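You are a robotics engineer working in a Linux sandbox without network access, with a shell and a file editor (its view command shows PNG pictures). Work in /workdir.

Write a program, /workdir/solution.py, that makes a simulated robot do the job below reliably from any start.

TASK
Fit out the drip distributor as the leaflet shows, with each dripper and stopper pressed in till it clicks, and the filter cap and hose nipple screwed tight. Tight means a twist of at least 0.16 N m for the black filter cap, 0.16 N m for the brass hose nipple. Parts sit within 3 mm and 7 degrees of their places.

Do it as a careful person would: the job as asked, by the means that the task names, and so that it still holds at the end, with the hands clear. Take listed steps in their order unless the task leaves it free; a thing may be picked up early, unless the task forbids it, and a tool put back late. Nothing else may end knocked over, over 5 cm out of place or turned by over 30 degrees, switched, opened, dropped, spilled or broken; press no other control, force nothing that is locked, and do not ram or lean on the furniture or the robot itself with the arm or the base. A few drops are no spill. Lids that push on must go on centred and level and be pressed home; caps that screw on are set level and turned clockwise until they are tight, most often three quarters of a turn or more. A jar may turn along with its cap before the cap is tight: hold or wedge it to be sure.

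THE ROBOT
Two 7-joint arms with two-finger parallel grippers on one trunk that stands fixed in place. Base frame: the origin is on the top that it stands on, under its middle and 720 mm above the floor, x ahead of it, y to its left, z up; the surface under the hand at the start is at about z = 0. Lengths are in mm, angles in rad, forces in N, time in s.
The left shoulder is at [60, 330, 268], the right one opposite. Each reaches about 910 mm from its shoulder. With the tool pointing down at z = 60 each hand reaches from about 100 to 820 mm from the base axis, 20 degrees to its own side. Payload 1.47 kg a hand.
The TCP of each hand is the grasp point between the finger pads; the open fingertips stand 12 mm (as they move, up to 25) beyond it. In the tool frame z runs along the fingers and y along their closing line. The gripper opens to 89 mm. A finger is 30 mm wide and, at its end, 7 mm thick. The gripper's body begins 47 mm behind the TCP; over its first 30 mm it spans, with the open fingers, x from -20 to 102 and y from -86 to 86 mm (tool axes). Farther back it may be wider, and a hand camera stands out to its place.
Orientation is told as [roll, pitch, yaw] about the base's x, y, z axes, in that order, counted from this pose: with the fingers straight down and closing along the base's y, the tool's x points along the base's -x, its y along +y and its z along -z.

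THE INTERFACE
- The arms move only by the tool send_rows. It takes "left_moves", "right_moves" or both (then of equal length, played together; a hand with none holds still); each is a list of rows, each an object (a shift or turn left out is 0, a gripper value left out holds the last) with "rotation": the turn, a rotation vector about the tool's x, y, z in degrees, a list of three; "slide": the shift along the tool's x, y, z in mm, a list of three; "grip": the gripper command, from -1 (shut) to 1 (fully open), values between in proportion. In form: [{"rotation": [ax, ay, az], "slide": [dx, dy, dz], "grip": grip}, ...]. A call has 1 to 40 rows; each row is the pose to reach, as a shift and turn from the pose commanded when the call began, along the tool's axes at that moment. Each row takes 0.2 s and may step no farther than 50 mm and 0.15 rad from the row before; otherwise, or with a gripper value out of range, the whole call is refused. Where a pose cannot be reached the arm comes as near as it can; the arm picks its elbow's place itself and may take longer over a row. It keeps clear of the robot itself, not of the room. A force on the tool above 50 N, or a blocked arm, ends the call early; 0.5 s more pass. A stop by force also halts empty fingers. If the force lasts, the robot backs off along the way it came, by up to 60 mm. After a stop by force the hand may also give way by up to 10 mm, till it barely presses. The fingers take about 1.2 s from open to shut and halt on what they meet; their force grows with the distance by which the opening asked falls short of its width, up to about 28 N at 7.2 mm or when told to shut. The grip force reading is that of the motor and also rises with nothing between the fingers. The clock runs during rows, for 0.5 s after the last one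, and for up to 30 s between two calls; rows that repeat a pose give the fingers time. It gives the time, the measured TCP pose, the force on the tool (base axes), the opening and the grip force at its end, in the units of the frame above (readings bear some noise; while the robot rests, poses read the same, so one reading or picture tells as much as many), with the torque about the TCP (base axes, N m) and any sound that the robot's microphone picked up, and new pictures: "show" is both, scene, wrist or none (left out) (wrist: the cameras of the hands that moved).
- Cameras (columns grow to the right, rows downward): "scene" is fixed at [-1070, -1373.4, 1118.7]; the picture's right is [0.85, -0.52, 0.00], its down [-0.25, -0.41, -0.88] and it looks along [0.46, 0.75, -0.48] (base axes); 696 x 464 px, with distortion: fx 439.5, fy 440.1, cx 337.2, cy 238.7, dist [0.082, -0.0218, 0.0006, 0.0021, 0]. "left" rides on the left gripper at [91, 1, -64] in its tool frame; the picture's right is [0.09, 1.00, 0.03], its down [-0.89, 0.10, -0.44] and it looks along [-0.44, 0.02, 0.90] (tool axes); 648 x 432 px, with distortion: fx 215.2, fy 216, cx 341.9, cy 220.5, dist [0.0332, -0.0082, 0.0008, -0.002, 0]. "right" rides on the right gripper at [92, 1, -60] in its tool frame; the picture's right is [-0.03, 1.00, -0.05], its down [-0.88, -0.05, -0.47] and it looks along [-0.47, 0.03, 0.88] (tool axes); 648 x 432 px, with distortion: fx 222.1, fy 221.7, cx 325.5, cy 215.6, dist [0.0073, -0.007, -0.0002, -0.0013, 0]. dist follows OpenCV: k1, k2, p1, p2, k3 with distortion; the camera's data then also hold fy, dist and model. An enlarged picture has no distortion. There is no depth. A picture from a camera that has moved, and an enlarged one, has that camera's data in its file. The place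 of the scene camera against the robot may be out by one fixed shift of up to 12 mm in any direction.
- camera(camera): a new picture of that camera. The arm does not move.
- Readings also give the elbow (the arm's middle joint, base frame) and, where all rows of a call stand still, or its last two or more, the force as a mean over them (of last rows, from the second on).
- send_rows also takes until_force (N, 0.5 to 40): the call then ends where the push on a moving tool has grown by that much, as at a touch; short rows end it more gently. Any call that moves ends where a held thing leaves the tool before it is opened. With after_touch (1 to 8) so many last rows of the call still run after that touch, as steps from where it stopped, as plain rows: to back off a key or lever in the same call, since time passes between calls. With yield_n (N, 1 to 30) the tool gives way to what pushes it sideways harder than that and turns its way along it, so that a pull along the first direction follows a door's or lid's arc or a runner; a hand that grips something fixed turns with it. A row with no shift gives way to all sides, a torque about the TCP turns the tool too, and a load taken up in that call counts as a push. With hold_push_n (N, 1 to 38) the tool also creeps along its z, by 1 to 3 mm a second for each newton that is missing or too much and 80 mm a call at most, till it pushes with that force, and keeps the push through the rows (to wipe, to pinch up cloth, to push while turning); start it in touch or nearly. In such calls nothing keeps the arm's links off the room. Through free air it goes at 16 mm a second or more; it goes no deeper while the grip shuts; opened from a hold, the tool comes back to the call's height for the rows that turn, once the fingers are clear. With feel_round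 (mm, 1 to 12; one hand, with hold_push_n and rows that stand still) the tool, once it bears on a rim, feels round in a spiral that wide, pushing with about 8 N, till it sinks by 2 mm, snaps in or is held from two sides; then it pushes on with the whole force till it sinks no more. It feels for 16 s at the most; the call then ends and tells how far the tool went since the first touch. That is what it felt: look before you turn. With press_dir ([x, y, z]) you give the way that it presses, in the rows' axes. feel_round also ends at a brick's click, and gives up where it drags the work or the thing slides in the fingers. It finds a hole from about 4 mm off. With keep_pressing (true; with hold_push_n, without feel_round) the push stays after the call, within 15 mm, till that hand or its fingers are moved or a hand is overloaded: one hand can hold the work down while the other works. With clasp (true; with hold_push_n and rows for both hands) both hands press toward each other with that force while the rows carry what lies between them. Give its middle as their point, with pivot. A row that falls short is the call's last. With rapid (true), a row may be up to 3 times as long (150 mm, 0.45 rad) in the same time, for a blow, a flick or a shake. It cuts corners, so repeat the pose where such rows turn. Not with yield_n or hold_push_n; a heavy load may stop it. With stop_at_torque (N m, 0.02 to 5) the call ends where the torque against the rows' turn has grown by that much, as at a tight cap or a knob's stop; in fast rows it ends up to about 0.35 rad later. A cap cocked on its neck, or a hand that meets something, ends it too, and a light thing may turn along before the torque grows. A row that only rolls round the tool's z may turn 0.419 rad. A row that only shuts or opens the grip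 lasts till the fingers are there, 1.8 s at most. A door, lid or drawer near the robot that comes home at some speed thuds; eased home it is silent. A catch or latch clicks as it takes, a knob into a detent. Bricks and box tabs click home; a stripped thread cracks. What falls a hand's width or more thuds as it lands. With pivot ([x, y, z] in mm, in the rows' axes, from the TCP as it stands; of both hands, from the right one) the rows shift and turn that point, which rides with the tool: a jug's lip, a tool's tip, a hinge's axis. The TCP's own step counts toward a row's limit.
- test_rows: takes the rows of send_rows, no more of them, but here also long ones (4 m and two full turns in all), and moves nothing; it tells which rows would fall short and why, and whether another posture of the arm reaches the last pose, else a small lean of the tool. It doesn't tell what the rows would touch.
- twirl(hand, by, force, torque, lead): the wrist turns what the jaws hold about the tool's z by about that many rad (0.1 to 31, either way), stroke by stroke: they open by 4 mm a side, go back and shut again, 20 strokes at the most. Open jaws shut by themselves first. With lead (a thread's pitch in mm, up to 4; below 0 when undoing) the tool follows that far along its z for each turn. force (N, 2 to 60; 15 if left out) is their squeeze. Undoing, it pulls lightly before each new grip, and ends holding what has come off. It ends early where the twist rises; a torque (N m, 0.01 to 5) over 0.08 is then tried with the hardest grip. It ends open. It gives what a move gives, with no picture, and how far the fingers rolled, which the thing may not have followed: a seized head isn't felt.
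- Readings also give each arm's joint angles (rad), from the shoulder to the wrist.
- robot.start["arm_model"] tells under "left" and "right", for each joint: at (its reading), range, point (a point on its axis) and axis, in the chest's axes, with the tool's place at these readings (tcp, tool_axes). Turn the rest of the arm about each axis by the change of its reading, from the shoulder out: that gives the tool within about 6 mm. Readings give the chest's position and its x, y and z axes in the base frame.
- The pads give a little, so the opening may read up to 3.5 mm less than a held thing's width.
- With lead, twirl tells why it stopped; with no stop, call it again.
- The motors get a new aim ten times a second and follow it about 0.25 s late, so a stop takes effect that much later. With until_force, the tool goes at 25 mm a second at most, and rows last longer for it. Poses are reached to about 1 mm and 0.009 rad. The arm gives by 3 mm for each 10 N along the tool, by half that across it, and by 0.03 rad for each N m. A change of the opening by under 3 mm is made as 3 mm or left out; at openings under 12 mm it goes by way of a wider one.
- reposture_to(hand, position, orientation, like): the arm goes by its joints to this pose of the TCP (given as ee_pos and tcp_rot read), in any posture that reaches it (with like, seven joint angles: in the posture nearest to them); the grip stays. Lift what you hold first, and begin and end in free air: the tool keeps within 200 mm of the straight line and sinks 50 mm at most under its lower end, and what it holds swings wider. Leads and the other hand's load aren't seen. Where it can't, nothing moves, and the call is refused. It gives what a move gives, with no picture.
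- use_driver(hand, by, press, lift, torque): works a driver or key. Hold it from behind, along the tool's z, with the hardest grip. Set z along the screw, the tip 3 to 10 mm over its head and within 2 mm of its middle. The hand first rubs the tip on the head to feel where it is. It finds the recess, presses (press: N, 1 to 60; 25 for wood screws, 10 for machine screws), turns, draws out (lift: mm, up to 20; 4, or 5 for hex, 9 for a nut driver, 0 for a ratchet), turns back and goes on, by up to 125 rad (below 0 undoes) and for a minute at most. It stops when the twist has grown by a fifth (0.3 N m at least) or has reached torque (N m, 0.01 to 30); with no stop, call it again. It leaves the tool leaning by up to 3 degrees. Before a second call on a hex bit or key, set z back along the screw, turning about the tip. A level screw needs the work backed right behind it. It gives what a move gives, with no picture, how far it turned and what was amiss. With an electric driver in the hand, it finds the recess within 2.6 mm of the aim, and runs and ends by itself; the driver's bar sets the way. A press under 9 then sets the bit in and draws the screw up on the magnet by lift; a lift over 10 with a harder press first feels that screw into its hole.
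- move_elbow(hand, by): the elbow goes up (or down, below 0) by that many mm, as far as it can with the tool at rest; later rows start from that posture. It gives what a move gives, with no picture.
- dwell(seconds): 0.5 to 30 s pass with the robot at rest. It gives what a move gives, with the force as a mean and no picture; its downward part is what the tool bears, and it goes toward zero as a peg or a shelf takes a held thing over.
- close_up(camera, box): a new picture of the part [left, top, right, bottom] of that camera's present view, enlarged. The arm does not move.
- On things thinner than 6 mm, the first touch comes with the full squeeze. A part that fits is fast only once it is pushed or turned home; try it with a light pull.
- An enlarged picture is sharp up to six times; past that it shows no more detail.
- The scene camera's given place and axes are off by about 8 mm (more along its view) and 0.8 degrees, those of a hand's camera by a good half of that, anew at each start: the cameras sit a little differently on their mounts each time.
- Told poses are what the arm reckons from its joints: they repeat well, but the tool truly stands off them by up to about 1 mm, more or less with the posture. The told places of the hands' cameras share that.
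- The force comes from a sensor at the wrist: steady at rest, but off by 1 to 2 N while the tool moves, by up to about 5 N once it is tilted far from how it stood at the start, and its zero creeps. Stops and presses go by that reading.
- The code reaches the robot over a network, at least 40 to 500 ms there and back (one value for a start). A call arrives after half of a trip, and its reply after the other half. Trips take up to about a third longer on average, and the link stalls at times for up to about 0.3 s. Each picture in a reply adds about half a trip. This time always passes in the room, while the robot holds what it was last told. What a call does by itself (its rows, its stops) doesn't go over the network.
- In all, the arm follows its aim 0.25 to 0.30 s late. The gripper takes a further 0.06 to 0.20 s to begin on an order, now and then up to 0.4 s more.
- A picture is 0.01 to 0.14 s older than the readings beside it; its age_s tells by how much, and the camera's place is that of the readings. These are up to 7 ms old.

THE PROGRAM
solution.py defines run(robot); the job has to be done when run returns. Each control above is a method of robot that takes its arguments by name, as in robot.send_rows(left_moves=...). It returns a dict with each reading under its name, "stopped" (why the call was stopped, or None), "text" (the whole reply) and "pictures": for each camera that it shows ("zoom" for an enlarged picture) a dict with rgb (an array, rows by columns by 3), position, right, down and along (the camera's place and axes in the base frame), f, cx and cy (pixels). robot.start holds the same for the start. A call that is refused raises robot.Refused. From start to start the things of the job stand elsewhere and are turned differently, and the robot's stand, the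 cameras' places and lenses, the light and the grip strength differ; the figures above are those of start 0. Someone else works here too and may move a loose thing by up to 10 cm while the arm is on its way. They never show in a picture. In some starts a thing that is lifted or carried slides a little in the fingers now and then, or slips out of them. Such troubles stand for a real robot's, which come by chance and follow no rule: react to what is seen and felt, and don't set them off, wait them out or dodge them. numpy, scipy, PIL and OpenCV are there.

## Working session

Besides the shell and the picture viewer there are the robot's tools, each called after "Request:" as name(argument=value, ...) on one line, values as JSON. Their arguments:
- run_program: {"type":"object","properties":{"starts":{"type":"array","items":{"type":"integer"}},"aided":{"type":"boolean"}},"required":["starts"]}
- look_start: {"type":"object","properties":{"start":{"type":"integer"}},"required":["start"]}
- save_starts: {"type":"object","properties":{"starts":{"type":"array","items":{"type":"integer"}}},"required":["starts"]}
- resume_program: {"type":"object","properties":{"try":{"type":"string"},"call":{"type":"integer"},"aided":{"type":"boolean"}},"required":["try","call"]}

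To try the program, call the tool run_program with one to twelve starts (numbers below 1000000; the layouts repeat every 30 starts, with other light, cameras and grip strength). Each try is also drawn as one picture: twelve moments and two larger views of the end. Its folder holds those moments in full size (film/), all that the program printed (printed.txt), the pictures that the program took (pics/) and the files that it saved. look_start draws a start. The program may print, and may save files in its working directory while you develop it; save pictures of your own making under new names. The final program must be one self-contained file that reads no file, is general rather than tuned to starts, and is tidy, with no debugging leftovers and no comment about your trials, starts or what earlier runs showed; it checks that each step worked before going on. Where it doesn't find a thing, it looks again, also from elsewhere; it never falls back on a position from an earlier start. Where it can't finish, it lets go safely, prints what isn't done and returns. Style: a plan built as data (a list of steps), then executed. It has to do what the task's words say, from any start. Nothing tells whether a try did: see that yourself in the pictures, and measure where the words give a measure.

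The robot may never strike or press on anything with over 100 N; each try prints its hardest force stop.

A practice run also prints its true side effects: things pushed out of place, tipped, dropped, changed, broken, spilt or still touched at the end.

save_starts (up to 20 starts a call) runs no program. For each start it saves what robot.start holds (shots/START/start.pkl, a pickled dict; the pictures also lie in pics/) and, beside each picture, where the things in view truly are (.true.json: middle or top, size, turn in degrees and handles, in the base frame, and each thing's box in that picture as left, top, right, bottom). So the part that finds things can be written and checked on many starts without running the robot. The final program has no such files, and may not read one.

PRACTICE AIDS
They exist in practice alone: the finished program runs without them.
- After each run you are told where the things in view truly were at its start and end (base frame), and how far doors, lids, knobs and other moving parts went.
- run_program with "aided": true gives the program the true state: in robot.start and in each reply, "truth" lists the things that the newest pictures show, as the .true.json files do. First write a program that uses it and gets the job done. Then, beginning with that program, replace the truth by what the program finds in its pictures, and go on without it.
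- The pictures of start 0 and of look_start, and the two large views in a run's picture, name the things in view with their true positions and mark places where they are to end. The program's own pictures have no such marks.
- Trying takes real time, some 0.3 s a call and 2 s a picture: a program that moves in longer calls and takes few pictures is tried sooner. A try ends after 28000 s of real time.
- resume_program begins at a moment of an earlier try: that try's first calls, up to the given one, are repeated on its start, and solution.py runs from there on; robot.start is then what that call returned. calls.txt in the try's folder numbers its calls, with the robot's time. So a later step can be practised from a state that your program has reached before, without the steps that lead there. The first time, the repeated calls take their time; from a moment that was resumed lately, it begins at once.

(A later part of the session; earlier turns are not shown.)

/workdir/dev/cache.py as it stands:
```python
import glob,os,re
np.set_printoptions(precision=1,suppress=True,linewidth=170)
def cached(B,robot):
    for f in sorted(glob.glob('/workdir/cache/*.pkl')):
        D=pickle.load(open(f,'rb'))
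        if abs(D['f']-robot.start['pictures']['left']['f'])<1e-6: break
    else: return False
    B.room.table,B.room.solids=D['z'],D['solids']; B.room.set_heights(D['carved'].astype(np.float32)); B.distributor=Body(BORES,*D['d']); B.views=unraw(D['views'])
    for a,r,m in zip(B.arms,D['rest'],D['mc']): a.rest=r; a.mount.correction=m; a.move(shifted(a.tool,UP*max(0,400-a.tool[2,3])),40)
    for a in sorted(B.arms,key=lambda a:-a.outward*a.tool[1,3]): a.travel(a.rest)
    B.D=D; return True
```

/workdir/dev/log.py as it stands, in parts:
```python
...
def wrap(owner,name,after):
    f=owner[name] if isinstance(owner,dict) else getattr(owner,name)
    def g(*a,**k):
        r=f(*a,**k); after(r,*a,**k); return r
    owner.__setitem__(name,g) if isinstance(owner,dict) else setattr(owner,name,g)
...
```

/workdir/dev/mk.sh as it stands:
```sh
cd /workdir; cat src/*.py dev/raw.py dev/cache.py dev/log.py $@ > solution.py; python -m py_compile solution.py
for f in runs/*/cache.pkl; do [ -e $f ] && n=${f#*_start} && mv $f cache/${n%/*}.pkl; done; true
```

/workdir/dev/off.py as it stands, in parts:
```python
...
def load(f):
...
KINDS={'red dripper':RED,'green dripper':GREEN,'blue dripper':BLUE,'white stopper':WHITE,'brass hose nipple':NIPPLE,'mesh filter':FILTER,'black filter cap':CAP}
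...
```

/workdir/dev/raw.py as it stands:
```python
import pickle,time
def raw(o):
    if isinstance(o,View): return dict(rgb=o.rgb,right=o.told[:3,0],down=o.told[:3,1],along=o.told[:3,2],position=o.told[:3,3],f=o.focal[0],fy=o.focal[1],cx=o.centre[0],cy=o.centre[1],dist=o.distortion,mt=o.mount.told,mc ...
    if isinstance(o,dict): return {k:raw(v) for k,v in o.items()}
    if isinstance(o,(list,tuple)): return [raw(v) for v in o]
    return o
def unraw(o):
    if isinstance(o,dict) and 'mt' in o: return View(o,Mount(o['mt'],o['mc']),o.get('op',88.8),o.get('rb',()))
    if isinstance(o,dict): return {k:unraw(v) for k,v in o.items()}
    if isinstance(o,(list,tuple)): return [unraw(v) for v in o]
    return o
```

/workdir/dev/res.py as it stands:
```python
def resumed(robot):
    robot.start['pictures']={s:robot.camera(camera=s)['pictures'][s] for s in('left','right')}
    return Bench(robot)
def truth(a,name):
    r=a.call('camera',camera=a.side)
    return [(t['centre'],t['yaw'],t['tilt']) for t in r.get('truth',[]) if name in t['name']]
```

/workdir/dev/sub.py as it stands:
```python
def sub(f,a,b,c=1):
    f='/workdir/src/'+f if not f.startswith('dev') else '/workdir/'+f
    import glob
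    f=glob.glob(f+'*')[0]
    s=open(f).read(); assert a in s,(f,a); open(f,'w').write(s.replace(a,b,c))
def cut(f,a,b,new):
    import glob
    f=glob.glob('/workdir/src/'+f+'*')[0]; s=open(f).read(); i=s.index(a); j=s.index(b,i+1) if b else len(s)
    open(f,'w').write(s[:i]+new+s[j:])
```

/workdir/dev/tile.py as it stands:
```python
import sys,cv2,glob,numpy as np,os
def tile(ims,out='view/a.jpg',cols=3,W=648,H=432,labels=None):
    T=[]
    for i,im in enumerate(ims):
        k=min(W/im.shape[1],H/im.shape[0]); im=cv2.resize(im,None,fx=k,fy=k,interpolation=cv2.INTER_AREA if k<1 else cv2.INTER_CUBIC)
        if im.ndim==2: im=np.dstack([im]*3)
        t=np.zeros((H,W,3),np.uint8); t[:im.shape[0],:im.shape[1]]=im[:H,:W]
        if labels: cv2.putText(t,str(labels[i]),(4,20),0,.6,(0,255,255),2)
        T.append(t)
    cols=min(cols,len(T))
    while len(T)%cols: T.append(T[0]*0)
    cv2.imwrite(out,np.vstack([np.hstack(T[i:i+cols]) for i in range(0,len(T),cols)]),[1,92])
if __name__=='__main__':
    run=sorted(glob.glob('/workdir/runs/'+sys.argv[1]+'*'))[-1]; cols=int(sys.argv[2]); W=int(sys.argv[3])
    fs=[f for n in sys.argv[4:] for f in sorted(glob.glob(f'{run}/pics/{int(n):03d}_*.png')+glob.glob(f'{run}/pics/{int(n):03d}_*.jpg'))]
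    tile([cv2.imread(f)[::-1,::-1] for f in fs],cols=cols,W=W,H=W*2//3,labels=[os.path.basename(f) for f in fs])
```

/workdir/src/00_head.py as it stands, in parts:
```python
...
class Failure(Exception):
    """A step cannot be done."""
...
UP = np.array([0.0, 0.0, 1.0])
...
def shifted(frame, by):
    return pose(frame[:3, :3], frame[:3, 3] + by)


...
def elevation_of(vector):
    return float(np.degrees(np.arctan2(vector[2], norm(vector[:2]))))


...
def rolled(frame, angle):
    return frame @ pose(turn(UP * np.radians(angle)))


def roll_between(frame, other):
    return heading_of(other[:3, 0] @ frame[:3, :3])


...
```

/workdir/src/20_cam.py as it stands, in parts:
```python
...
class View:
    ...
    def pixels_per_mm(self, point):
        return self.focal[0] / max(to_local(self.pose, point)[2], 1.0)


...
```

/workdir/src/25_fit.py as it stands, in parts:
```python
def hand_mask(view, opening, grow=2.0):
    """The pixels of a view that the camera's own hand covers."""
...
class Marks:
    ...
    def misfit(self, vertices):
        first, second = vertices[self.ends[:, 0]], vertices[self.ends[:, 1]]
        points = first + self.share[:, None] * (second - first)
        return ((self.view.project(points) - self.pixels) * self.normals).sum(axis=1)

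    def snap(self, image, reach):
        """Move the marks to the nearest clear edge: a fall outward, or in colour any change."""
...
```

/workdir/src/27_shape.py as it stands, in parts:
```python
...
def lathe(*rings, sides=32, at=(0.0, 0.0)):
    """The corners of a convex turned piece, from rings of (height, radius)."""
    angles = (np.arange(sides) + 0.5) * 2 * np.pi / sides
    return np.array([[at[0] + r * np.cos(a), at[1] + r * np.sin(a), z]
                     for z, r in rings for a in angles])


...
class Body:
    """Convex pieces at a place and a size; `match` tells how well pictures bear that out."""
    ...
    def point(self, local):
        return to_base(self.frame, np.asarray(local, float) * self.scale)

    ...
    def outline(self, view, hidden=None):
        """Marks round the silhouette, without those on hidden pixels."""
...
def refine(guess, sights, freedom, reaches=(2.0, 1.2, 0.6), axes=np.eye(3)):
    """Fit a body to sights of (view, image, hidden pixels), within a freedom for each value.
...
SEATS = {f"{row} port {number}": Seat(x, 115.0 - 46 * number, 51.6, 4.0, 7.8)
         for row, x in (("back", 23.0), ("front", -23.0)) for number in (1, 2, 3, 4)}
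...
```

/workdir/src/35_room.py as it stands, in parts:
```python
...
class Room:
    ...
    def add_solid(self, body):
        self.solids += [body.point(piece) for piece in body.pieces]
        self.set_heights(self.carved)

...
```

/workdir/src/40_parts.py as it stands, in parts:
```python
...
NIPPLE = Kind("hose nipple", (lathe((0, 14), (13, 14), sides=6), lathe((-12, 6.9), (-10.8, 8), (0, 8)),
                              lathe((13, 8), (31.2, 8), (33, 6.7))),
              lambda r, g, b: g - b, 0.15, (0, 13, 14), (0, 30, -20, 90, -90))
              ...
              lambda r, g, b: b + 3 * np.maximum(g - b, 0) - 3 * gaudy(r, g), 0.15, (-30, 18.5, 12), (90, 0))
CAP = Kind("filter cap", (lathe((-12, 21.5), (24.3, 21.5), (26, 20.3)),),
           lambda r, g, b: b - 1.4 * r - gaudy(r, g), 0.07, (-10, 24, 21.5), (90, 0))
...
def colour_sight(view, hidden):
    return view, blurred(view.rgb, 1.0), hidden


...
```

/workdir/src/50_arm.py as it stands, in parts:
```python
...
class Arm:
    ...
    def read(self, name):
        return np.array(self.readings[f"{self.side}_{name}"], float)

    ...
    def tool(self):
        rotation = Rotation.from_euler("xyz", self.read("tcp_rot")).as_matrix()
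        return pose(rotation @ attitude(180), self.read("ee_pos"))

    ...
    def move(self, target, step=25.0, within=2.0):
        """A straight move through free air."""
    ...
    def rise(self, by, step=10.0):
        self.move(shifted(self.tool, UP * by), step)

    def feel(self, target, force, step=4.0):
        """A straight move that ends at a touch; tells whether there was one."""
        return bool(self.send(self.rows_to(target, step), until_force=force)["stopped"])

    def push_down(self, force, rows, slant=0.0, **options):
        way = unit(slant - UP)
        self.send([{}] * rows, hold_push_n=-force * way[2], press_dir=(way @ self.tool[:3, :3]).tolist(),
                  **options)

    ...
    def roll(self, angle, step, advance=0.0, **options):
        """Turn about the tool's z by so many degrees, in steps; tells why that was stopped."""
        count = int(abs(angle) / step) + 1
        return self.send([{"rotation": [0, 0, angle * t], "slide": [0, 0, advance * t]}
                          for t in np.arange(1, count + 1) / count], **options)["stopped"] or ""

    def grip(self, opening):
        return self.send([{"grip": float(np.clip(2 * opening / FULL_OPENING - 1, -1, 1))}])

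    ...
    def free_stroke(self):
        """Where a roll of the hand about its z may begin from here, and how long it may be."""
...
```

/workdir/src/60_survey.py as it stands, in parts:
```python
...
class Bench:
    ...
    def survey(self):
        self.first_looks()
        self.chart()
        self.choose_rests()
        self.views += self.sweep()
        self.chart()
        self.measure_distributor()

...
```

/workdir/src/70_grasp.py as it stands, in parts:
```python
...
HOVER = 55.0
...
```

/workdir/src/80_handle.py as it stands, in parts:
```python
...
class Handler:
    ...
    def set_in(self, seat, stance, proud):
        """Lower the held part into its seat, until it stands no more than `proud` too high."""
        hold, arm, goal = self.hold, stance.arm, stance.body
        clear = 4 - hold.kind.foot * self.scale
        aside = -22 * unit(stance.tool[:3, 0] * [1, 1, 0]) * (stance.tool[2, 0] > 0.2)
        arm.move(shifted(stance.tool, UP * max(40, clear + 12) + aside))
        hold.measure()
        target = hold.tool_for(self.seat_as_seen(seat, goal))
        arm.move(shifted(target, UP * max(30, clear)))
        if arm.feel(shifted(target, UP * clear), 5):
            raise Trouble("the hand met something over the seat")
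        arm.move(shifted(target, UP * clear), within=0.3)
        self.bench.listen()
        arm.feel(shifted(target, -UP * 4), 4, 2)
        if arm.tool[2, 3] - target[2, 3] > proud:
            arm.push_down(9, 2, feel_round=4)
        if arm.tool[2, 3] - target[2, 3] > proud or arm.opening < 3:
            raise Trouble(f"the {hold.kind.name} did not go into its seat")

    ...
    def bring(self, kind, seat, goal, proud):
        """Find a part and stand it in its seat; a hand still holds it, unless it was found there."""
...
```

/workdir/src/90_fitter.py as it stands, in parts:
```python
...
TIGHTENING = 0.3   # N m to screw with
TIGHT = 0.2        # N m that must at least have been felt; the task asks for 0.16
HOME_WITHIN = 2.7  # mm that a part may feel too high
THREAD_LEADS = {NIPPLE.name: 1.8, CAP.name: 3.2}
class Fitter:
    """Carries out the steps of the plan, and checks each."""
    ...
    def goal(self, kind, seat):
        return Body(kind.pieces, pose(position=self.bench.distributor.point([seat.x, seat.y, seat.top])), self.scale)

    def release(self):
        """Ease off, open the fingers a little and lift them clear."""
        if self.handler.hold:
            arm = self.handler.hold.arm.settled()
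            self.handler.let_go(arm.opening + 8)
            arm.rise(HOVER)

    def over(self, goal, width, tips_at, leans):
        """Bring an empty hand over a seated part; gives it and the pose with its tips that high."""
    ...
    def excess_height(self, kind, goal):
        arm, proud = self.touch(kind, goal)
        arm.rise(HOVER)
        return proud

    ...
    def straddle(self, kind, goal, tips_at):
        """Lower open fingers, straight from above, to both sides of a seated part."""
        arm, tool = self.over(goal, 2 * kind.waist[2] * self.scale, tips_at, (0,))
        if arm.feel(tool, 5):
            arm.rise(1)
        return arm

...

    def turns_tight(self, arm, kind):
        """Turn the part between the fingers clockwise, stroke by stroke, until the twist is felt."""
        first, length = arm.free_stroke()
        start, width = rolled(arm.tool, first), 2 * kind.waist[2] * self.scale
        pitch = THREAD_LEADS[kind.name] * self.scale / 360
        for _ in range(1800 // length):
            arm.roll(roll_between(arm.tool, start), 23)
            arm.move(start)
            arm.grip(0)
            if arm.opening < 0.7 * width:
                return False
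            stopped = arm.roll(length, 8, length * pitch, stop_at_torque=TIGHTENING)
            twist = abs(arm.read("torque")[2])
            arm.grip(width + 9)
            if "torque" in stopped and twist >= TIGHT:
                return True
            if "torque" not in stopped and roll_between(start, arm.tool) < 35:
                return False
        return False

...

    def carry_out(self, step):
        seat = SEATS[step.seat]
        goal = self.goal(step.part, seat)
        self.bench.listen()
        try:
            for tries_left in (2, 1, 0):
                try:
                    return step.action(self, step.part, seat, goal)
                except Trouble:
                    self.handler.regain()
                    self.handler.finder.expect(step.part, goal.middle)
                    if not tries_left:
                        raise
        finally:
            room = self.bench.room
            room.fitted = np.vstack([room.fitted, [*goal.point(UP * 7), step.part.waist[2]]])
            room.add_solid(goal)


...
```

Request:
resume_program(try="030_start37", call=482, aided=true)

```text
start 37: the program ran to its end; ended at 814 s after 17 calls; force stops 0; side effects: none; picture: runs/035_start37/film.png
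truly, at the start (base frame, mm): mesh filter middle [249.0, 170.0, 25.0], turned -21.0 degrees; red dripper middle [380.0, -94.0, 8.0], turned 45.0 degrees; green dripper middle [303.0, -255.0, 9.0], turned 126.0 degrees; white stopper middle [234.0, -75.0, 7.0], turned -15.0 degrees; red dripper middle [130.0, -77.0, 9.0], turned 97.0 degrees; blue dripper middle [314.0, -175.0, 9.0], turned -20.0 degrees; white stopper middle [215.0, -207.0, 7.0], turned 150.0 degrees; red dripper middle [10.0, -183.0, 9.0], turned 76.0 degrees; blue dripper middle [334.0, -92.0, 9.0], turned -80.0 degrees; black filter cap middle [28.0, 197.0, 17.0], turned 35.0 degrees; brass hose nipple middle [302.0, 273.0, 11.0], turned -60.0 degrees; drip distributor leaflet middle [548.0, 181.0, 129.0], turned -90.0 degrees; pump piston leaflet middle [458.0, -355.0, 129.0], turned -86.0 degrees; red valve disc middle [266.0, -331.0, 4.0], turned -58.0 degrees; brass spreader middle [155.0, -228.0, 9.0], turned -119.0 degrees; black piston nut middle [228.0, -391.0, 6.0], turned -100.0 degrees
truly, at the end (base frame, mm): red dripper middle [380.0, -94.0, 8.0], turned 45.0 degrees; green dripper middle [303.0, -255.0, 9.0], turned 126.0 degrees; white stopper middle [234.0, -75.0, 7.0], turned -15.0 degrees; red dripper middle [130.0, -77.0, 9.0], turned 97.0 degrees; blue dripper middle [314.0, -175.0, 9.0], turned -20.0 degrees; white stopper middle [215.0, -207.0, 7.0], turned 150.0 degrees; red dripper middle [10.0, -183.0, 9.0], turned 76.0 degrees; blue dripper middle [334.0, -92.0, 9.0], turned -80.0 degrees; black filter cap middle [171.0, 174.0, 72.0], turned -107.0 degrees; brass hose nipple middle [125.0, 209.0, 56.0], turned -28.0 degrees; steel hoop middle [266.0, 468.0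, 7.0], turned -110.0 degrees; pressing plate middle [112.0, 491.0, 44.0], turned -86.0 degrees; drip distributor leaflet middle [548.0, 181.0, 129.0], turned -90.0 degrees; red yoke middle [198.0, 580.0, 7.0], turned -4.0 degrees; brass spreader middle [155.0, -228.0, 9.0], turned -119.0 degrees
s [180.2 186.5  99.6] 41.2 [ 0.5  0.3 -0.2] -0.02  [([174.0, 180.0, 79.0], -97.0, 5)]
down [180.4 186.5  99.6] 41.2 [ 0.7  0.1 -0.1] -0.04  [([174.0, 180.0, 80.0], -97.0, 5)]
down [180.5 186.7  99.4] 41.2 [ 0.4  0.3 -0.2] -0.03  [([174.0, 181.0, 79.0], -97.0, 5)]
down [180.9 187.2  99.4] 41.2 [ 0.6  0.  -0.1] -0.04  [([174.0, 181.0, 79.0], -97.0, 5)]
open [180.6 187.1  99.4] 50.5 [ 0.3  0.5 -0.5] 0.01  [([171.0, 174.0, 72.0], -107.0, 18)]
wait [180.6 187.1  99.4] 50.5 [ 0.2  0.3 -0.4] 0.0  [([171.0, 174.0, 72.0], -107.0, 18)]
wait [180.6 187.1  99.4] 50.5 [-0.2  0.3 -0.4] 0.03  [([171.0, 174.0, 72.0], -107.0, 18)]
wait [180.6 187.1  99.4] 50.5 [ 0.2  0.6 -0.5] 0.02  [([171.0, 174.0, 72.0], -107.0, 18)]
```

View /workdir/view/a.jpg

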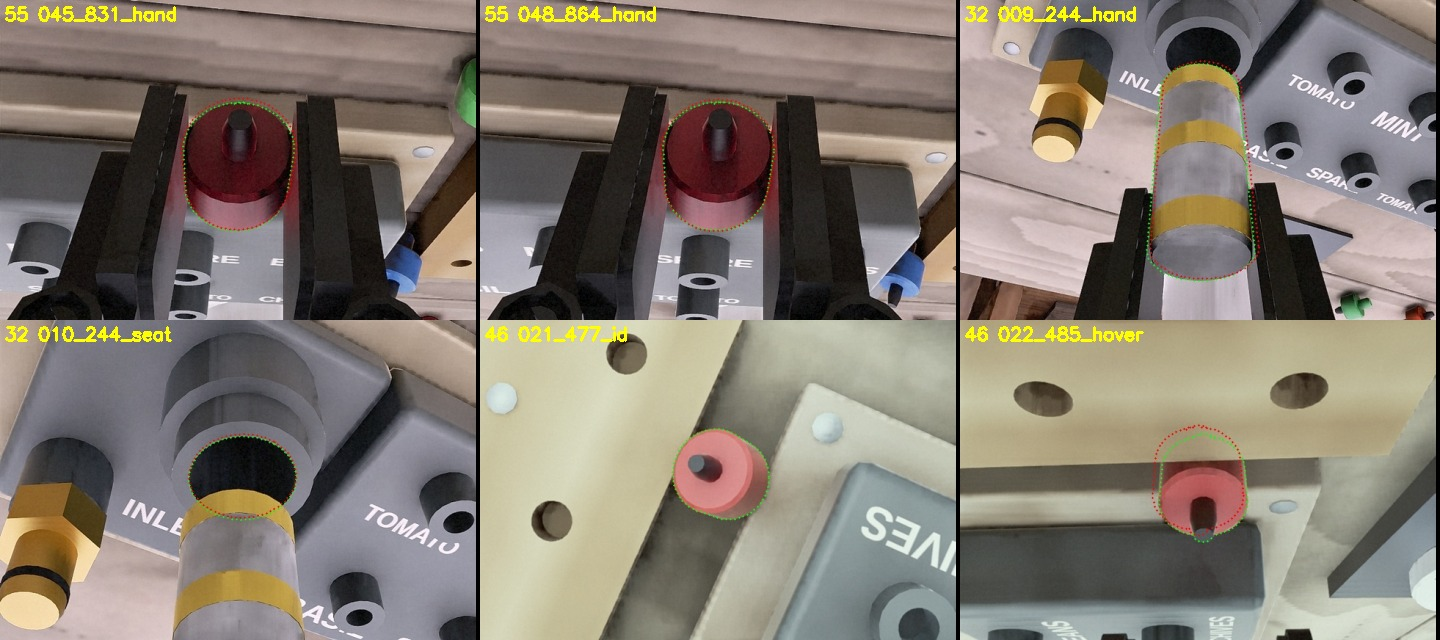

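```bash
cd /workdir && cat dev/sh.py; sed -i "s#glob.glob(f'/workdir/runs/\*t{r}')#[os.path.dirname(x) for x in glob.glob(f'/workdir/runs/*t{r}/log.txt')]#" dev/sh.py
```

```text
import sys,glob,cv2,os
sys.path.insert(0,'/workdir/dev')
from tile import tile
fs=[]
for a in sys.argv[2:]:
    r,ps=a.split(':'); run=sorted(glob.glob(f'/workdir/runs/*_start{r}'))[-1]
    for p in ps.split(','): fs+=[(r,f) for f in sorted(glob.glob(f'{run}/d{int(p):03d}_*.jpg' if p.isdigit() else f'{run}/d*{p}.jpg'))]
c=int(sys.argv[1]); W=min(1920//c,480)
tile([cv2.imread(f) for r,f in fs],'/workdir/view/a.jpg',cols=c,W=W,H=W*2//3,labels=[r+' '+os.path.basename(f)[1:-4] for r,f in fs])
```

```bash
cd /workdir && sed -i "s#run=sorted(glob.glob(f'/workdir/runs/\*_start{r}'))\[-1\]#run=os.path.dirname(sorted(glob.glob(f'/workdir/runs/*_start{r}/log.txt'))[-1])#" dev/sh.py; for n in 30 31 33 35 36 37 46 55; do sed -n '/STEP filter cap/,/over/p' runs/030_start$n/log.txt | grep -v TROUB | head -0;  sed -n '/STEP filter cap/,/twirl/p' runs/030_start$n/log.txt | grep "choose\|hover\|hand\|touch 4" | cut -d' ' -f2- | tr -s ' ' | tr '\n' '|'; echo " <$n>"; done; python dev/sh.py 4 37:18,19,20,21 31:12,13,14,15
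```

```text
 choose right 2.32 direct phi-45 skew0 play16| hover [-1.8 0.7 -0.1] [-0. 0. 0.] m0.85 s0.41 #18| hand [-0.5 -0. 0.1] [ 0. 0. -0.] m0.65 s0.45 #19| hand [-0.7 -0.1 -0.5] [-0.1 -0.1 0.1] m0.60 s0.37 #20| touch 4 [ 0.4 0.1 17.5]| <30>
 choose left 1.32 direct phi-0 skew-0 play16| hover [-2.4 -0.5 -0. ] [-0. -0. 0.] m0.60 s0.47 #12| hand None #13| hand None #14| touch 4 [-0.6 0.1 16.3]| <31>
 choose left 1.58 direct phi30 skew0 play16| hover [-0.2 0.7 -0.1] [ 0. -0. -0.] m0.81 s0.33 #19| hand [ 0.1 -0. 0.2] [-0.2 -0.9 -0.1] m0.69 s0.33 #20| hand [-0.1 -0.1 0. ] [ 0.1 -0.8 0. ] m0.73 s0.25 #21| touch 4 [-0.4 0.1 13.5]| <33>
 choose left 1.94 direct phi40 skew0 play16| hover [-0.1 -0.6 -0. ] [-0. -0. 0.] m0.92 s0.42 #15| hand [0.1 0.6 0.5] [0.2 0.2 0.2] m0.56 s0.45 #16| hand [-0. 0.6 0.3] [0.1 0. 0.1] m0.57 s0.20 #17| touch 4 [-0.4 -0.7 15.6]| <35>
 choose left 1.46 direct phi-0 skew-0 play16| hover [-0.6 -0.8 0. ] [ 0. -0. -0.] m0.73 s0.47 #16| hand None #17| hand [0.5 0. 0.6] [-0.2 1.3 0. ] m0.59 s0.29 #18| touch 4 [-1.6 0.4 14.6]| <36>
 choose left 3.04 direct phi50 skew0 play16| hover [-0.4 0.6 -0.1] [-0. 0. -0.] m0.98 s0.43 #18| hand [0.4 0.8 0.7] [0. 4.9 0. ] m0.75 s0.49 #19| hand [0.3 0.8 0.6] [0.1 5.6 0.1] m0.80 s0.20 #20| touch 4 [-0.1 0.4 17. ]| <37>
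 choose left 1.59 direct phi30 skew-0 play16| hover [-0.3 0.5 -0. ] [ 0. -0. -0.] m0.77 s0.43 #17| hand [-0.3 0.4 -0.1] [-0.2 -1.1 -0.1] m0.67 s0.38 #18| hand [0.1 0.2 0.3] [ 0.2 -1.6 0.1] m0.74 s0.32 #19| touch 4 [-1. 0. 14.5]| <46>
 choose left 1.69 direct phi-15 skew0 play16| hover [-0.1 0.2 -0. ] [ 0. -0. -0.] m0.68 s0.35 #14| hand None #15| hand None #16| touch 4 [-0. 0.2 13. ]| <55>
```

View /workdir/view/a.jpg

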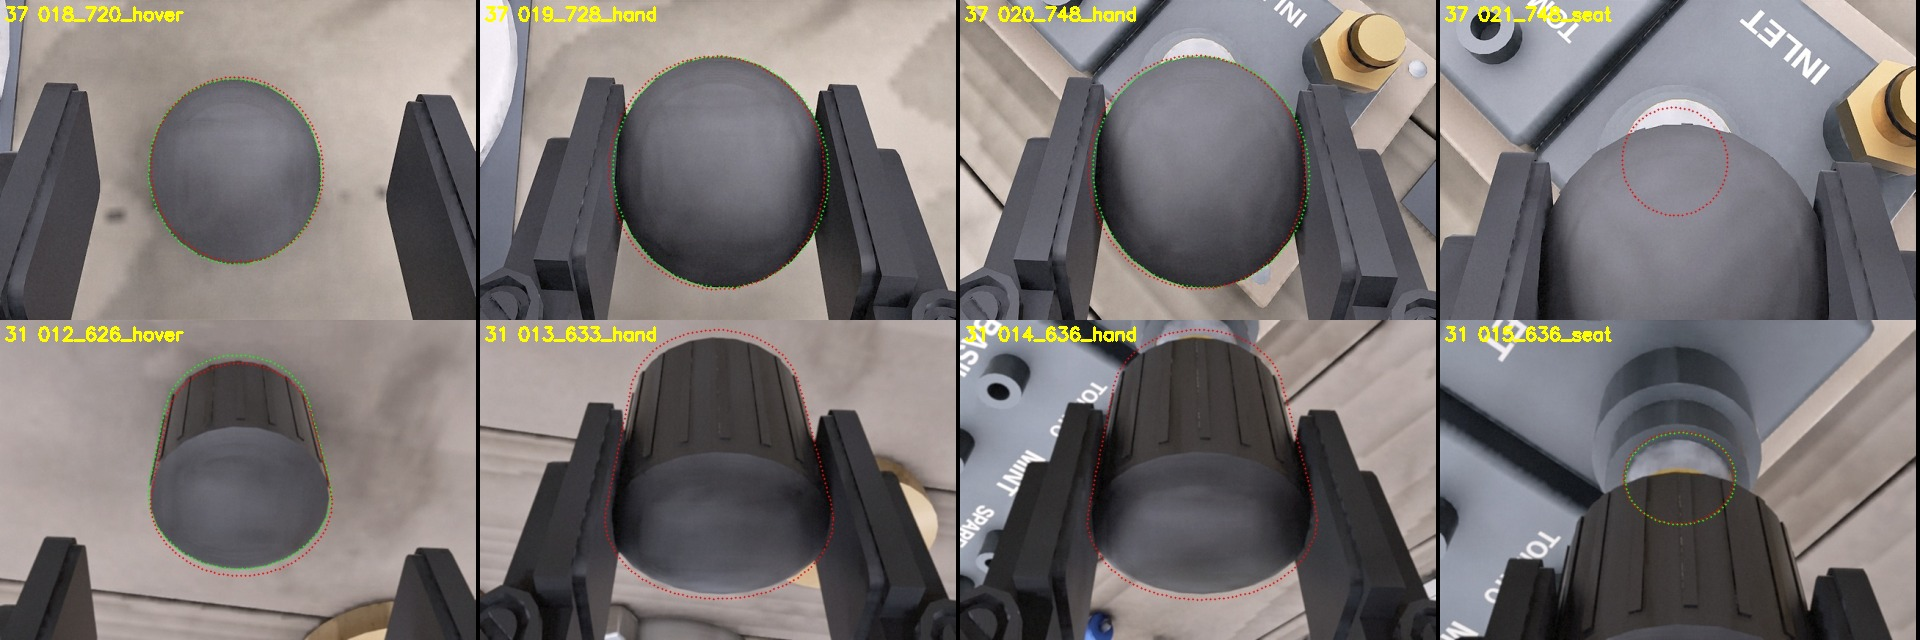

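```bash
cd /workdir && cat > dev/t16.py <<'E'
exec(open('/workdir/dev/off.py').read())
name=sys.argv[1]; K=[k for k in KINDS.values() if k.name==name][0]
D=[]
for f in sorted(glob.glob('runs/0[23]*/k*_hover.pkl')+glob.glob('runs/030*/k*_hand.pkl')):
    if os.path.getsize(f)<1000: continue
    with open(f,'rb') as h:
        if name.encode() not in h.read(200): continue
    n,v,(fr,sc),ax=unraw(pickle.load(open(f,'rb'))); D.append((f,v,fr,sc,ax))
print(len(D))
def shape(p): return (lathe((p[0],p[1]-p[2]),(p[0]+p[2],p[1]),(p[3]-p[4],p[1]),(p[3],p[1]-p[5])),)
p=np.array([-12,21.3,.6,26,1.7,1.5]); poses=[Body(shape(p),fr,sc) for f,v,fr,sc,ax in D]
for it in range(5):
    E=[]
    for i,(f,v,fr,sc,ax) in enumerate(D):
        hid=hand_mask(v,v.opening,1.2)&~hand_mask(v,v.opening,-1.2)
        s=colour_sight(v,hid); fre=(2,2,.1,0,0,0,0) if 'hover' in f else (1.2,.5,.3,0,0,0,0)
        b=refine(Body(shape(p),fr,sc),[s],fre,(2.5,1.5,.8),ax); d=v.pixels_per_mm(b.middle)
        m=b.outline(v,hid).snap(s[1],max(3,round((1.5 if it<2 else .8)*d))); E.append((b,m,d,ax))
    def res(x):
        V=np.vstack(shape(x[:6])); T=x[6:].reshape(-1,2)
        return np.concatenate([m.strength*m.misfit(b.point(V)+ax[:,:2]@t)/d for (b,m,d,ax),t in zip(E,T)]+[T.ravel()*.5,(x[:6]-p)*2])
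    x=least_squares(res,np.r_[p,np.zeros(2*len(E))],loss='soft_l1',f_scale=.2,max_nfev=8).x; p=x[:6]; p[2]=max(p[2],.1)
    print(p,np.mean([b.match for b,*_ in E]),np.min([b.match for b,*_ in E]))
E
python dev/t16.py 'filter cap'
```

```text
36
[-11.49  21.4    1.3   26.41   2.14   1.82] 0.7350453947587717 0.5107142857142857
[-11.28  21.42   1.43  26.45   2.14   1.8 ] 0.7589486773011986 0.47928994082840237
[-11.16  21.42   1.43  26.43   2.03   1.7 ] 0.7677359689449972 0.4970588235294118
[-11.05  21.41   1.43  26.41   1.96   1.62] 0.770324003157446 0.4809384164222874
[-10.96  21.41   1.4   26.4    1.9    1.55] 0.7749934965199683 0.543859649122807
```

```bash
cd /workdir && cat >> dev/t16.py <<'E'
R=[]
for (f,v,fr,sc,ax),(b,m,d,_) in zip(D,E):
    hid=hand_mask(v,v.opening,1.2)&~hand_mask(v,v.opening,-1.2)
    g=refine(b,[colour_sight(v,hid)],(2,2,.1,0,0,0,4),(2.5,1.5,.8),ax); R.append((b.match,over(v,b),f[5:]))
    print(f[5:],round(sc,3),round(elevation_of(v.tool[:3,0])),round(b.match,2),round(g.match,2),round(g.scale/sc,3))
R.sort(key=lambda r:r[0]); tile([r[1] for r in R[:6]],'view/a.jpg',cols=3,W=640,H=426,labels=[r[2] for r in R[:6]])
E
python dev/t16.py 'filter cap' | tail -36; python - <<'E'
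import json,glob
for n in (31,37,39,46,55,30):
    T={}
    for f in glob.glob(f'/workdir/shots/{n}/**/*.true.json',recursive=True):
        J=json.load(open(f)); J=J['things'] if isinstance(J,dict) else J
        for t in J: T[t['name']]=t['size']
    print(n,[(k[:9],v) for k,v in T.items() if k in('black filter cap','mesh filter','red dripper','brass hose nipple') or 'distrib' in k])
E
```

```text
020_start39/k033_hover.pkl 0.942 -1 0.87 0.87 1.002
020_start42/k017_hover.pkl 1.078 0 0.85 0.86 1.001
021_start39/k021_hover.pkl 0.942 0 0.83 0.77 1.003
021_start46/k017_hover.pkl 1.066 -15 0.84 0.85 0.998
021_start55/k024_hover.pkl 1.079 15 0.84 0.76 0.997
027_start30/k014_hover.pkl 1.03 -45 0.76 0.75 1.002
027_start32/k012_hover.pkl 0.989 -30 0.78 0.89 1.005
027_start34/k012_hover.pkl 0.98 40 0.96 0.91 0.996
027_start36/k019_hover.pkl 0.955 0 0.96 0.97 1.004
027_start39/k018_hover.pkl 0.942 0 0.93 0.93 1.001
027_start46/k017_hover.pkl 1.066 -30 0.86 0.85 0.999
027_start55/k014_hover.pkl 1.079 30 0.81 0.82 0.999
030_start30/k018_hover.pkl 1.03 -45 0.83 0.83 1.004
030_start30/k019_hand.pkl 1.03 -45 0.54 0.52 1.001
030_start30/k020_hand.pkl 1.03 -45 0.55 0.56 1.002
030_start31/k012_hover.pkl 1.019 0 0.73 0.83 0.995
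030_start31/k013_hand.pkl 1.019 0 0.72 0.7 0.997
030_start31/k014_hand.pkl 1.019 0 0.72 0.71 0.998
030_start33/k019_hover.pkl 0.971 30 0.81 0.84 0.997
030_start33/k020_hand.pkl 0.971 30 0.68 0.68 1.0
030_start33/k021_hand.pkl 0.971 30 0.7 0.71 1.0
030_start35/k015_hover.pkl 0.927 40 0.92 0.92 0.999
030_start35/k016_hand.pkl 0.927 40 0.7 0.67 0.997
030_start35/k017_hand.pkl 0.927 40 0.74 0.74 0.999
030_start36/k016_hover.pkl 0.955 0 0.95 0.95 1.004
030_start36/k017_hand.pkl 0.955 0 0.66 0.66 1.0
030_start36/k018_hand.pkl 0.955 0 0.68 0.68 0.999
030_start37/k018_hover.pkl 0.973 50 0.98 0.98 1.0
030_start37/k019_hand.pkl 0.973 50 0.78 0.78 1.0
030_start37/k020_hand.pkl 0.973 50 0.84 0.84 1.0
030_start46/k017_hover.pkl 1.066 30 0.78 0.77 0.997
030_start46/k018_hand.pkl 1.066 30 0.66 0.66 1.0
030_start46/k019_hand.pkl 1.066 30 0.72 0.71 1.0
030_start55/k014_hover.pkl 1.079 -15 0.71 0.72 1.002
030_start55/k015_hand.pkl 1.079 -15 0.6 0.6 1.0
030_start55/k016_hand.pkl 1.079 -15 0.61 0.62 0.999
31 [('mesh filt', [24.0, 24.0, 55.0]), ('red dripp', [20.0, 20.0, 34.0]), ('black fil', [44.0, 44.0, 39.0]), ('brass hos', [29.0, 25.0, 46.0]), ('drip dist', [432.0, 198.0, 273.0])]
37 [('mesh filt', [23.0, 23.0, 53.0]), ('red dripp', [19.0, 19.0, 32.0]), ('black fil', [42.0, 42.0, 37.0]), ('brass hos', [27.0, 24.0, 44.0]), ('drip dist', [413.0, 189.0, 261.0])]
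39 [('mesh filt', [23.0, 23.0, 51.0]), ('red dripp', [19.0, 19.0, 31.0]), ('black fil', [41.0, 41.0, 36.0]), ('brass hos', [26.0, 23.0, 42.0]), ('drip dist', [416.0, 191.0, 263.0])]
46 [('mesh filt', [26.0, 26.0, 58.0]), ('red dripp', [21.0, 21.0, 35.0]), ('black fil', [46.0, 46.0, 40.0]), ('brass hos', [30.0, 26.0, 48.0]), ('drip dist', [428.0, 196.0, 271.0])]
55 [('mesh filt', [26.0, 26.0, 58.0]), ('red dripp', [22.0, 22.0, 36.0]), ('black fil', [46.0, 46.0, 41.0]), ('brass hos', [30.0, 26.0, 49.0])]
30 [('red dripp', [21.0, 21.0, 34.0]), ('black fil', [44.0, 44.0, 39.0]), ('brass hos', [29.0, 25.0, 46.0]), ('drip dist', [403.0, 185.0, 254.0])]
```

View /workdir/view/a.jpg

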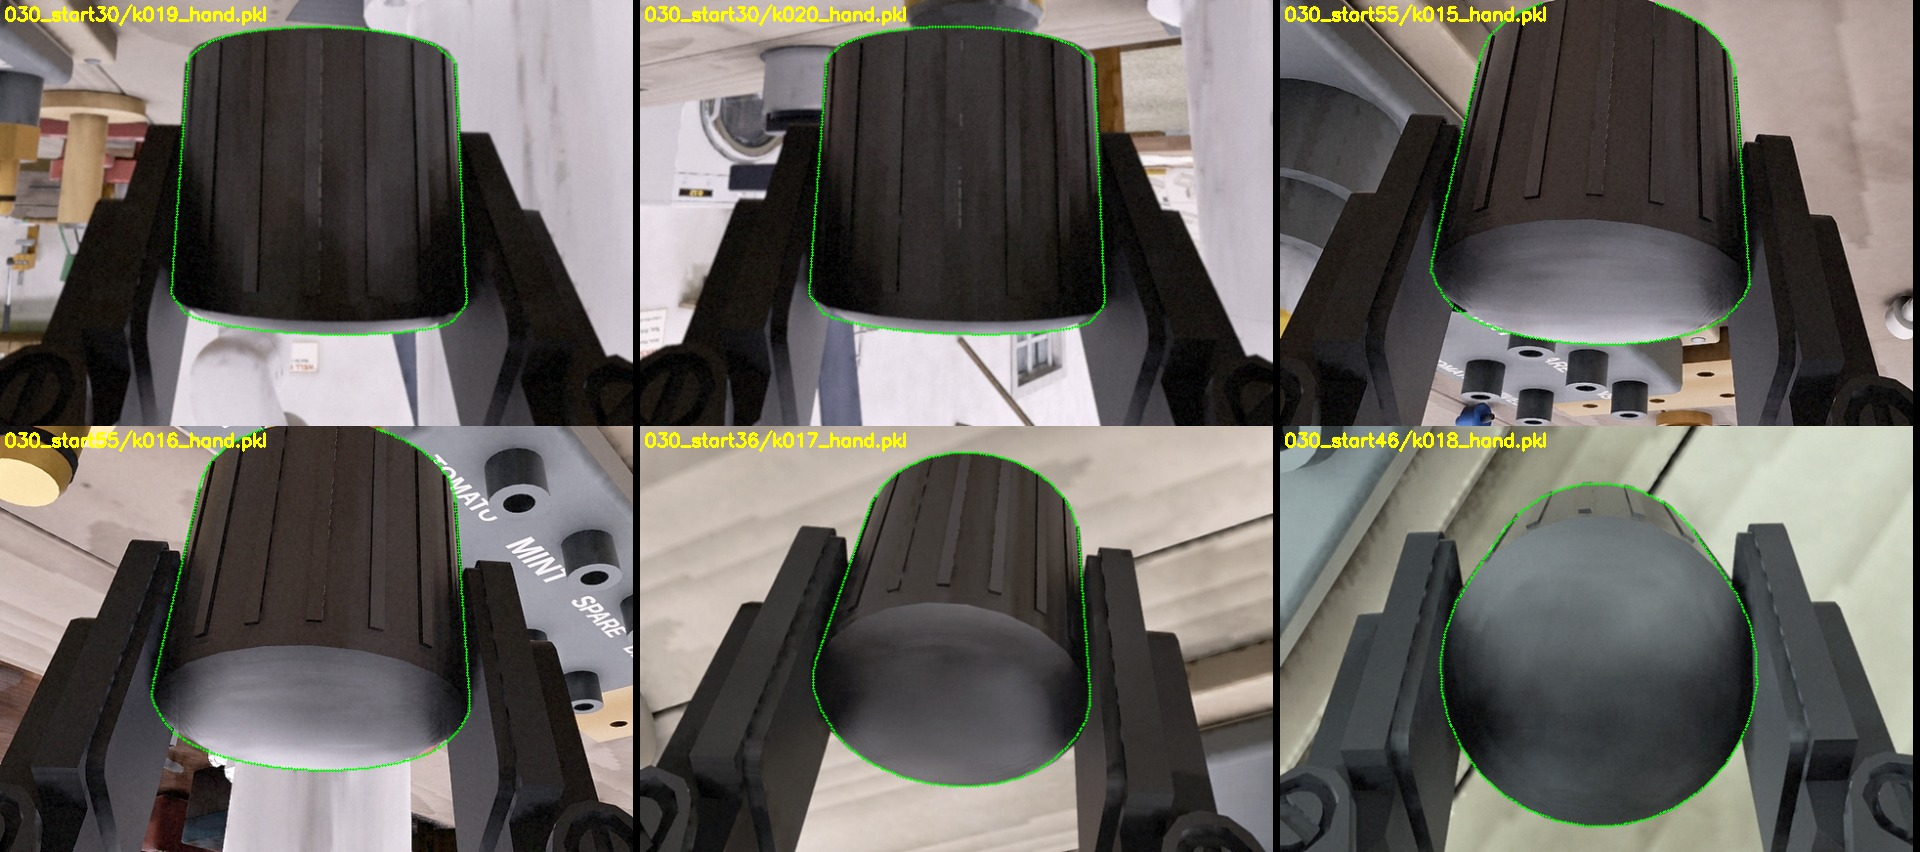

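```bash
cd /workdir && cat > /tmp/e4.py <<'E'
exec(open('dev/sub.py').read())
sub('40','lathe((-12, 21.5), (24.3, 21.5), (26, 20.3))','lathe((-12, 19), (-9.7, 21.4), (24.4, 21.4), (26.3, 19.8))')
sub('80','''        if arm.tool[2, 3] - target[2, 3] > proud:
            arm.push_down''','''        if arm.tool[2, 3] - target[2, 3] > clear - 7.5:
            arm.push_down''')
cut('90','    def turns_tight','    def carry_out','''    def set_on_thread(self, arm):
        """Lift a part that has slipped past the start of its thread, and set it down level."""
        start, opening = arm.tool, arm.opening
        arm.grip(0)
        arm.feel(shifted(start, UP * 14 * self.scale), 8, 2)
        arm.feel(start, 4, 1)
        arm.push_down(6, 2, feel_round=3)
        arm.grip(opening)
        arm.move(start)

    def turns_tight(self, arm, kind):
        """Turn the part between the fingers clockwise, stroke by stroke, until the twist is felt."""
        first, length = arm.free_stroke()
        start, width = rolled(arm.tool, first), 2 * kind.waist[2] * self.scale
        pitch = THREAD_LEADS[kind.name] * self.scale / 360
        for _ in range(1800 // length):
            arm.roll(roll_between(arm.tool, start), 23)
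            arm.move(start)
            arm.grip(0)
            if arm.opening < 0.7 * width:
                return False
            tight = "torque" in arm.roll(length, 8, length * pitch, stop_at_torque=TIGHTENING)
            twist = abs(arm.read("torque")[2])
            if tight and twist < TIGHT:  # the twist has eased off; feel it once more, slowly
                tight = "torque" in arm.roll(20, 3, stop_at_torque=TIGHTENING - twist)
            arm.grip(width + 9)
            if tight or roll_between(start, arm.tool) < 35:
                return tight
        return False

    def tighten(self, kind, goal):
        down = False
        for _ in range(8):
            arm, tight = self.straddle(kind, goal, max(kind.waist[1] - 16, 3)), False
            self.bench.room.missed.append(arm.tool)
            with suppress(Trouble):
                if down:
                    self.set_on_thread(arm)
                tight = self.turns_tight(arm, kind)
            arm.grip(2 * kind.waist[2] * self.scale + 12)
            arm.rise(HOVER)
            down = self.excess_height(kind, goal) < HOME_WITHIN
            if down and tight:
                return
        raise Failure(f"the {kind.name} could not be screwed down tight")

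    def screw_on(self, kind, seat, goal):
        self.handler.bring(kind, seat, goal, proud=(3.5 * THREAD_LEADS[kind.name] + 3) * self.scale)
        self.release()
        self.tighten(kind, goal)

''')
E
python /tmp/e4.py; cat > /tmp/x.py <<'E'
def run(robot):
    B=resumed(robot); a=B.arms[0]
    def show(t): print(t,a.read('ee_pos'),a.opening,a.heard,truth(a,'filter cap'))
    for i in range(3): a.feel(shifted(a.tool,-UP*6),4+4*i,1)
    a.grip(50); show('open'); a.rise(55)
    B.survey(); F=Fitter(B); g=F.goal(CAP,SEATS['well']); B.room.add_solid(F.goal(NIPPLE,SEATS['inlet']))
    a=F.straddle(CAP,g,8); show('straddle'); a.grip(0); show('grip'); a.feel(shifted(a.tool,-UP*10),4,2); show('down'); a.grip(54); a.rise(55); show('up')
    wrap(Fitter,'set_on_thread',lambda r,F,b:print('set',truth(b,'filter cap')))
    F.tighten(CAP,g)
E
sh dev/mk.sh dev/res.py /tmp/x.py; sed -n '/STEP hose/,/STEP mesh/p' runs/030_start30/log.txt | sed -n '/touch 4/,$p' | cut -c1-130 | awk '/twirl/{n++; if(n%6>1) next}1' | head -60; python dev/sh.py 3 30:46
```

```text
188   touch 4 [ 0.5 -0.4 17. ]
192   push 9 {'feel_round': 4} [ 260.2 -233.9   76.2] [1.1 0.9 0.3] [-0.2, 1.6, -5.4]
207   over right -75 0
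220   twirl [ 253.3 -244.6   77.1] -106 16 25.2 [ 5.  -7.5  2. ] 0.04 
227 TROUBLE the right hand fell short
234 TROUBLE the right hand fell short
255 identify hose nipple [ 253.1 -246.2   56.3] [ 254.3 -247.9   62.7] h31 e89 m0.90 #11
268   over right 150 0
320   twirl [ 252.6 -248.4   77.4] 90 16 24.7 [-0.3 -5.9  1.6] 0.03 
331   twirl [ 252.6 -248.9   77.1] 90 16 24.7 [-1.5 -9.1  1.3] 0.03 
380   twirl [ 254.2 -246.7   78. ] -156 16 25.2 [-0.1 -1.2  1. ] 0.18 stopped in row 3 (right hand): the torque grew by the amount
386   twirl [ 254.3 -246.7   77.6] -155 16 25.2 [ 0.6 -0.3  0.7] -0.02 stopped in row 3 (right hand): the torque grew by the amoun
418   over right 120 0
423   touch 3 [0.5 0.7 6.9]
423   height -0.07
431   over right 75 0
445   twirl [ 251.7 -246.5   77.6] 135 16 27.1 [ 0.  -0.8 -0.4] -0.03 stopped in row 2 (right hand): the torque grew by the amount
451   twirl [ 252.1 -247.    77.6] 135 16 27.1 [ 0.7 -0.3  0.1] -0.04 stopped in row 2 (right hand): the torque grew by the amount
481   twirl [ 251.9 -246.7   77.9] 134 16 27.1 [-0.8 -0.2 -0.4] -0.06 stopped in row 2 (right hand): the torque grew by the amount
487   twirl [ 252.2 -247.    77.5] 134 16 27.1 [-0.9 -0.4 -0.3] -0.05 stopped in row 2 (right hand): the torque grew by the amount
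518   twirl [ 252.5 -247.2   77.2] 135 16 27.1 [-0.8 -0.4  0.1] -0.03 stopped in row 2 (right hand): the torque grew by the amount
524   twirl [ 252.2 -247.2   77.1] 135 16 27.1 [-0.2 -0.9  0.4] -0.04 stopped in row 2 (right hand): the torque grew by the amount
534   over right 120 0
539   touch 3 [ 0.4 -0.1  7. ]
539   height 0.03
547   over right 45 0
580   twirl [ 253.  -246.5   77.8] 84 16 25.2 [-1.2  1.4  0.7] 0.03 stopped in row 4 (right hand): the torque grew by the amount a
587   twirl [ 252.9 -246.8   77.4] 84 16 25.2 [-1.6  1.   0.7] 0.03 stopped in row 3 (right hand): the torque grew by the amount a
619   twirl [ 252.5 -246.9   77.9] 84 16 25.2 [-1.3  1.8  0.1] 0.02 stopped in row 4 (right hand): the torque grew by the amount a
625   twirl [ 252.9 -246.2   77.4] 85 16 25.2 [-0.6  0.   0.5] 0.02 stopped in row 4 (right hand): the torque grew by the amount a
654   over right 105 0
659   touch 3 [ 0.  -0.2  7.1]
659   height 0.13
668   over right 0 0
682   twirl [ 253.8 -247.5   77.1] 10 16 28.1 [-0.3  0.5  0.5] -0.08 stopped in row 2 (right hand): the torque grew by the amount 
688   twirl [ 253.9 -247.5   77.3] 9 16 28.1 [0.7 0.5 0.5] -0.11 stopped in row 2 (right hand): the torque grew by the amount aske
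718   twirl [ 254.1 -247.6   78.2] 9 16 28.1 [ 0.  -0.3  0.2] -0.1 stopped in row 2 (right hand): the torque grew by the amount as
724   twirl [ 253.8 -247.4   78. ] 9 16 28.1 [-0.1  0.  -0.1] -0.12 stopped in row 2 (right hand): the torque grew by the amount a
754   twirl [ 253.1 -247.6   77.8] 9 16 28.1 [-0.3  0.8  0. ] -0.14 stopped in row 2 (right hand): the torque grew by the amount a
760   twirl [ 254.2 -247.2   77.7] 9 16 28.1 [-0.2  1.6 -0.2] -0.14 stopped in row 2 (right hand): the torque grew by the amount a
772   over right 105 0
776   touch 3 [-0.1  0.5  7.1]
776   height 0.13
784   over right 105 0
803   over right 120 0
808   touch 3 [ 0.3 -0.   7. ]
808   height 0.03
810 STEP mesh filter at the well
```

View /workdir/view/a.jpg

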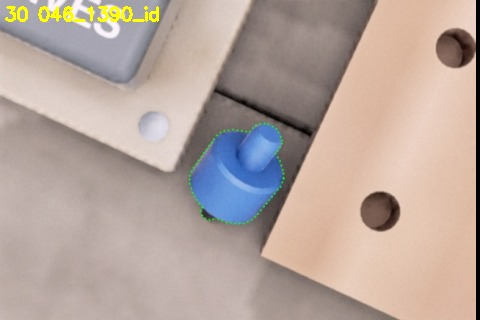

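Request:
resume_program(try="030_start37", call=482, aided=true)

```text
start 37: the program ran to its end; ended at 940 s after 105 calls; force stops 0; side effects: none; picture: runs/036_start37/film.png
truly, at the start (base frame, mm): mesh filter middle [249.0, 170.0, 25.0], turned -21.0 degrees; red dripper middle [380.0, -94.0, 8.0], turned 45.0 degrees; green dripper middle [303.0, -255.0, 9.0], turned 126.0 degrees; white stopper middle [234.0, -75.0, 7.0], turned -15.0 degrees; red dripper middle [130.0, -77.0, 9.0], turned 97.0 degrees; blue dripper middle [314.0, -175.0, 9.0], turned -20.0 degrees; white stopper middle [215.0, -207.0, 7.0], turned 150.0 degrees; red dripper middle [10.0, -183.0, 9.0], turned 76.0 degrees; blue dripper middle [334.0, -92.0, 9.0], turned -80.0 degrees; black filter cap middle [28.0, 197.0, 17.0], turned 35.0 degrees; brass hose nipple middle [302.0, 273.0, 11.0], turned -60.0 degrees; drip distributor leaflet middle [548.0, 181.0, 129.0], turned -90.0 degrees; pump piston leaflet middle [458.0, -355.0, 129.0], turned -86.0 degrees; red valve disc middle [266.0, -331.0, 4.0], turned -58.0 degrees; brass spreader middle [155.0, -228.0, 9.0], turned -119.0 degrees; black piston nut middle [228.0, -391.0, 6.0], turned -100.0 degrees
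truly, at the end (base frame, mm): red dripper middle [380.0, -94.0, 8.0], turned 45.0 degrees; green dripper middle [303.0, -255.0, 9.0], turned 126.0 degrees; white stopper middle [234.0, -75.0, 7.0], turned -15.0 degrees; red dripper middle [130.0, -77.0, 9.0], turned 97.0 degrees; blue dripper middle [314.0, -175.0, 9.0], turned -20.0 degrees; white stopper middle [215.0, -207.0, 7.0], turned 150.0 degrees; red dripper middle [10.0, -183.0, 9.0], turned 76.0 degrees; blue dripper middle [334.0, -92.0, 9.0], turned -80.0 degrees; black filter cap middle [172.0, 180.0, 66.0], turned -172.0 degrees; brass hose nipple middle [125.0, 209.0, 56.0], turned -28.0 degrees; steel hoop middle [266.0, 468.0, 7.0], turned -110.0 degrees; pressing plate middle [112.0, 491.0, 44.0], turned -86.0 degrees; drip distributor leaflet middle [548.0, 181.0, 129.0], turned -90.0 degrees; red yoke middle [198.0, 580.0, 7.0], turned -4.0 degrees; brass spreader middle [155.0, -228.0, 9.0], turned -119.0 degrees
open [180.8 187.1  99.3] 50.5  [([176.0, 183.0, 77.0], -96.0, 6)]
straddle [173.  179.7  91.1] 54.0  [([176.0, 183.0, 77.0], -96.0, 6)]
grip [172.9 179.5  91.5] 41.2  [([172.0, 180.0, 76.0], -76.0, 0)]
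down [172.9 179.5  91.5] 41.2  [([172.0, 180.0, 76.0], -76.0, 0)]
up [173.3 180.  146.9] 54.0  [([172.0, 180.0, 76.0], -76.0, 0)]
```

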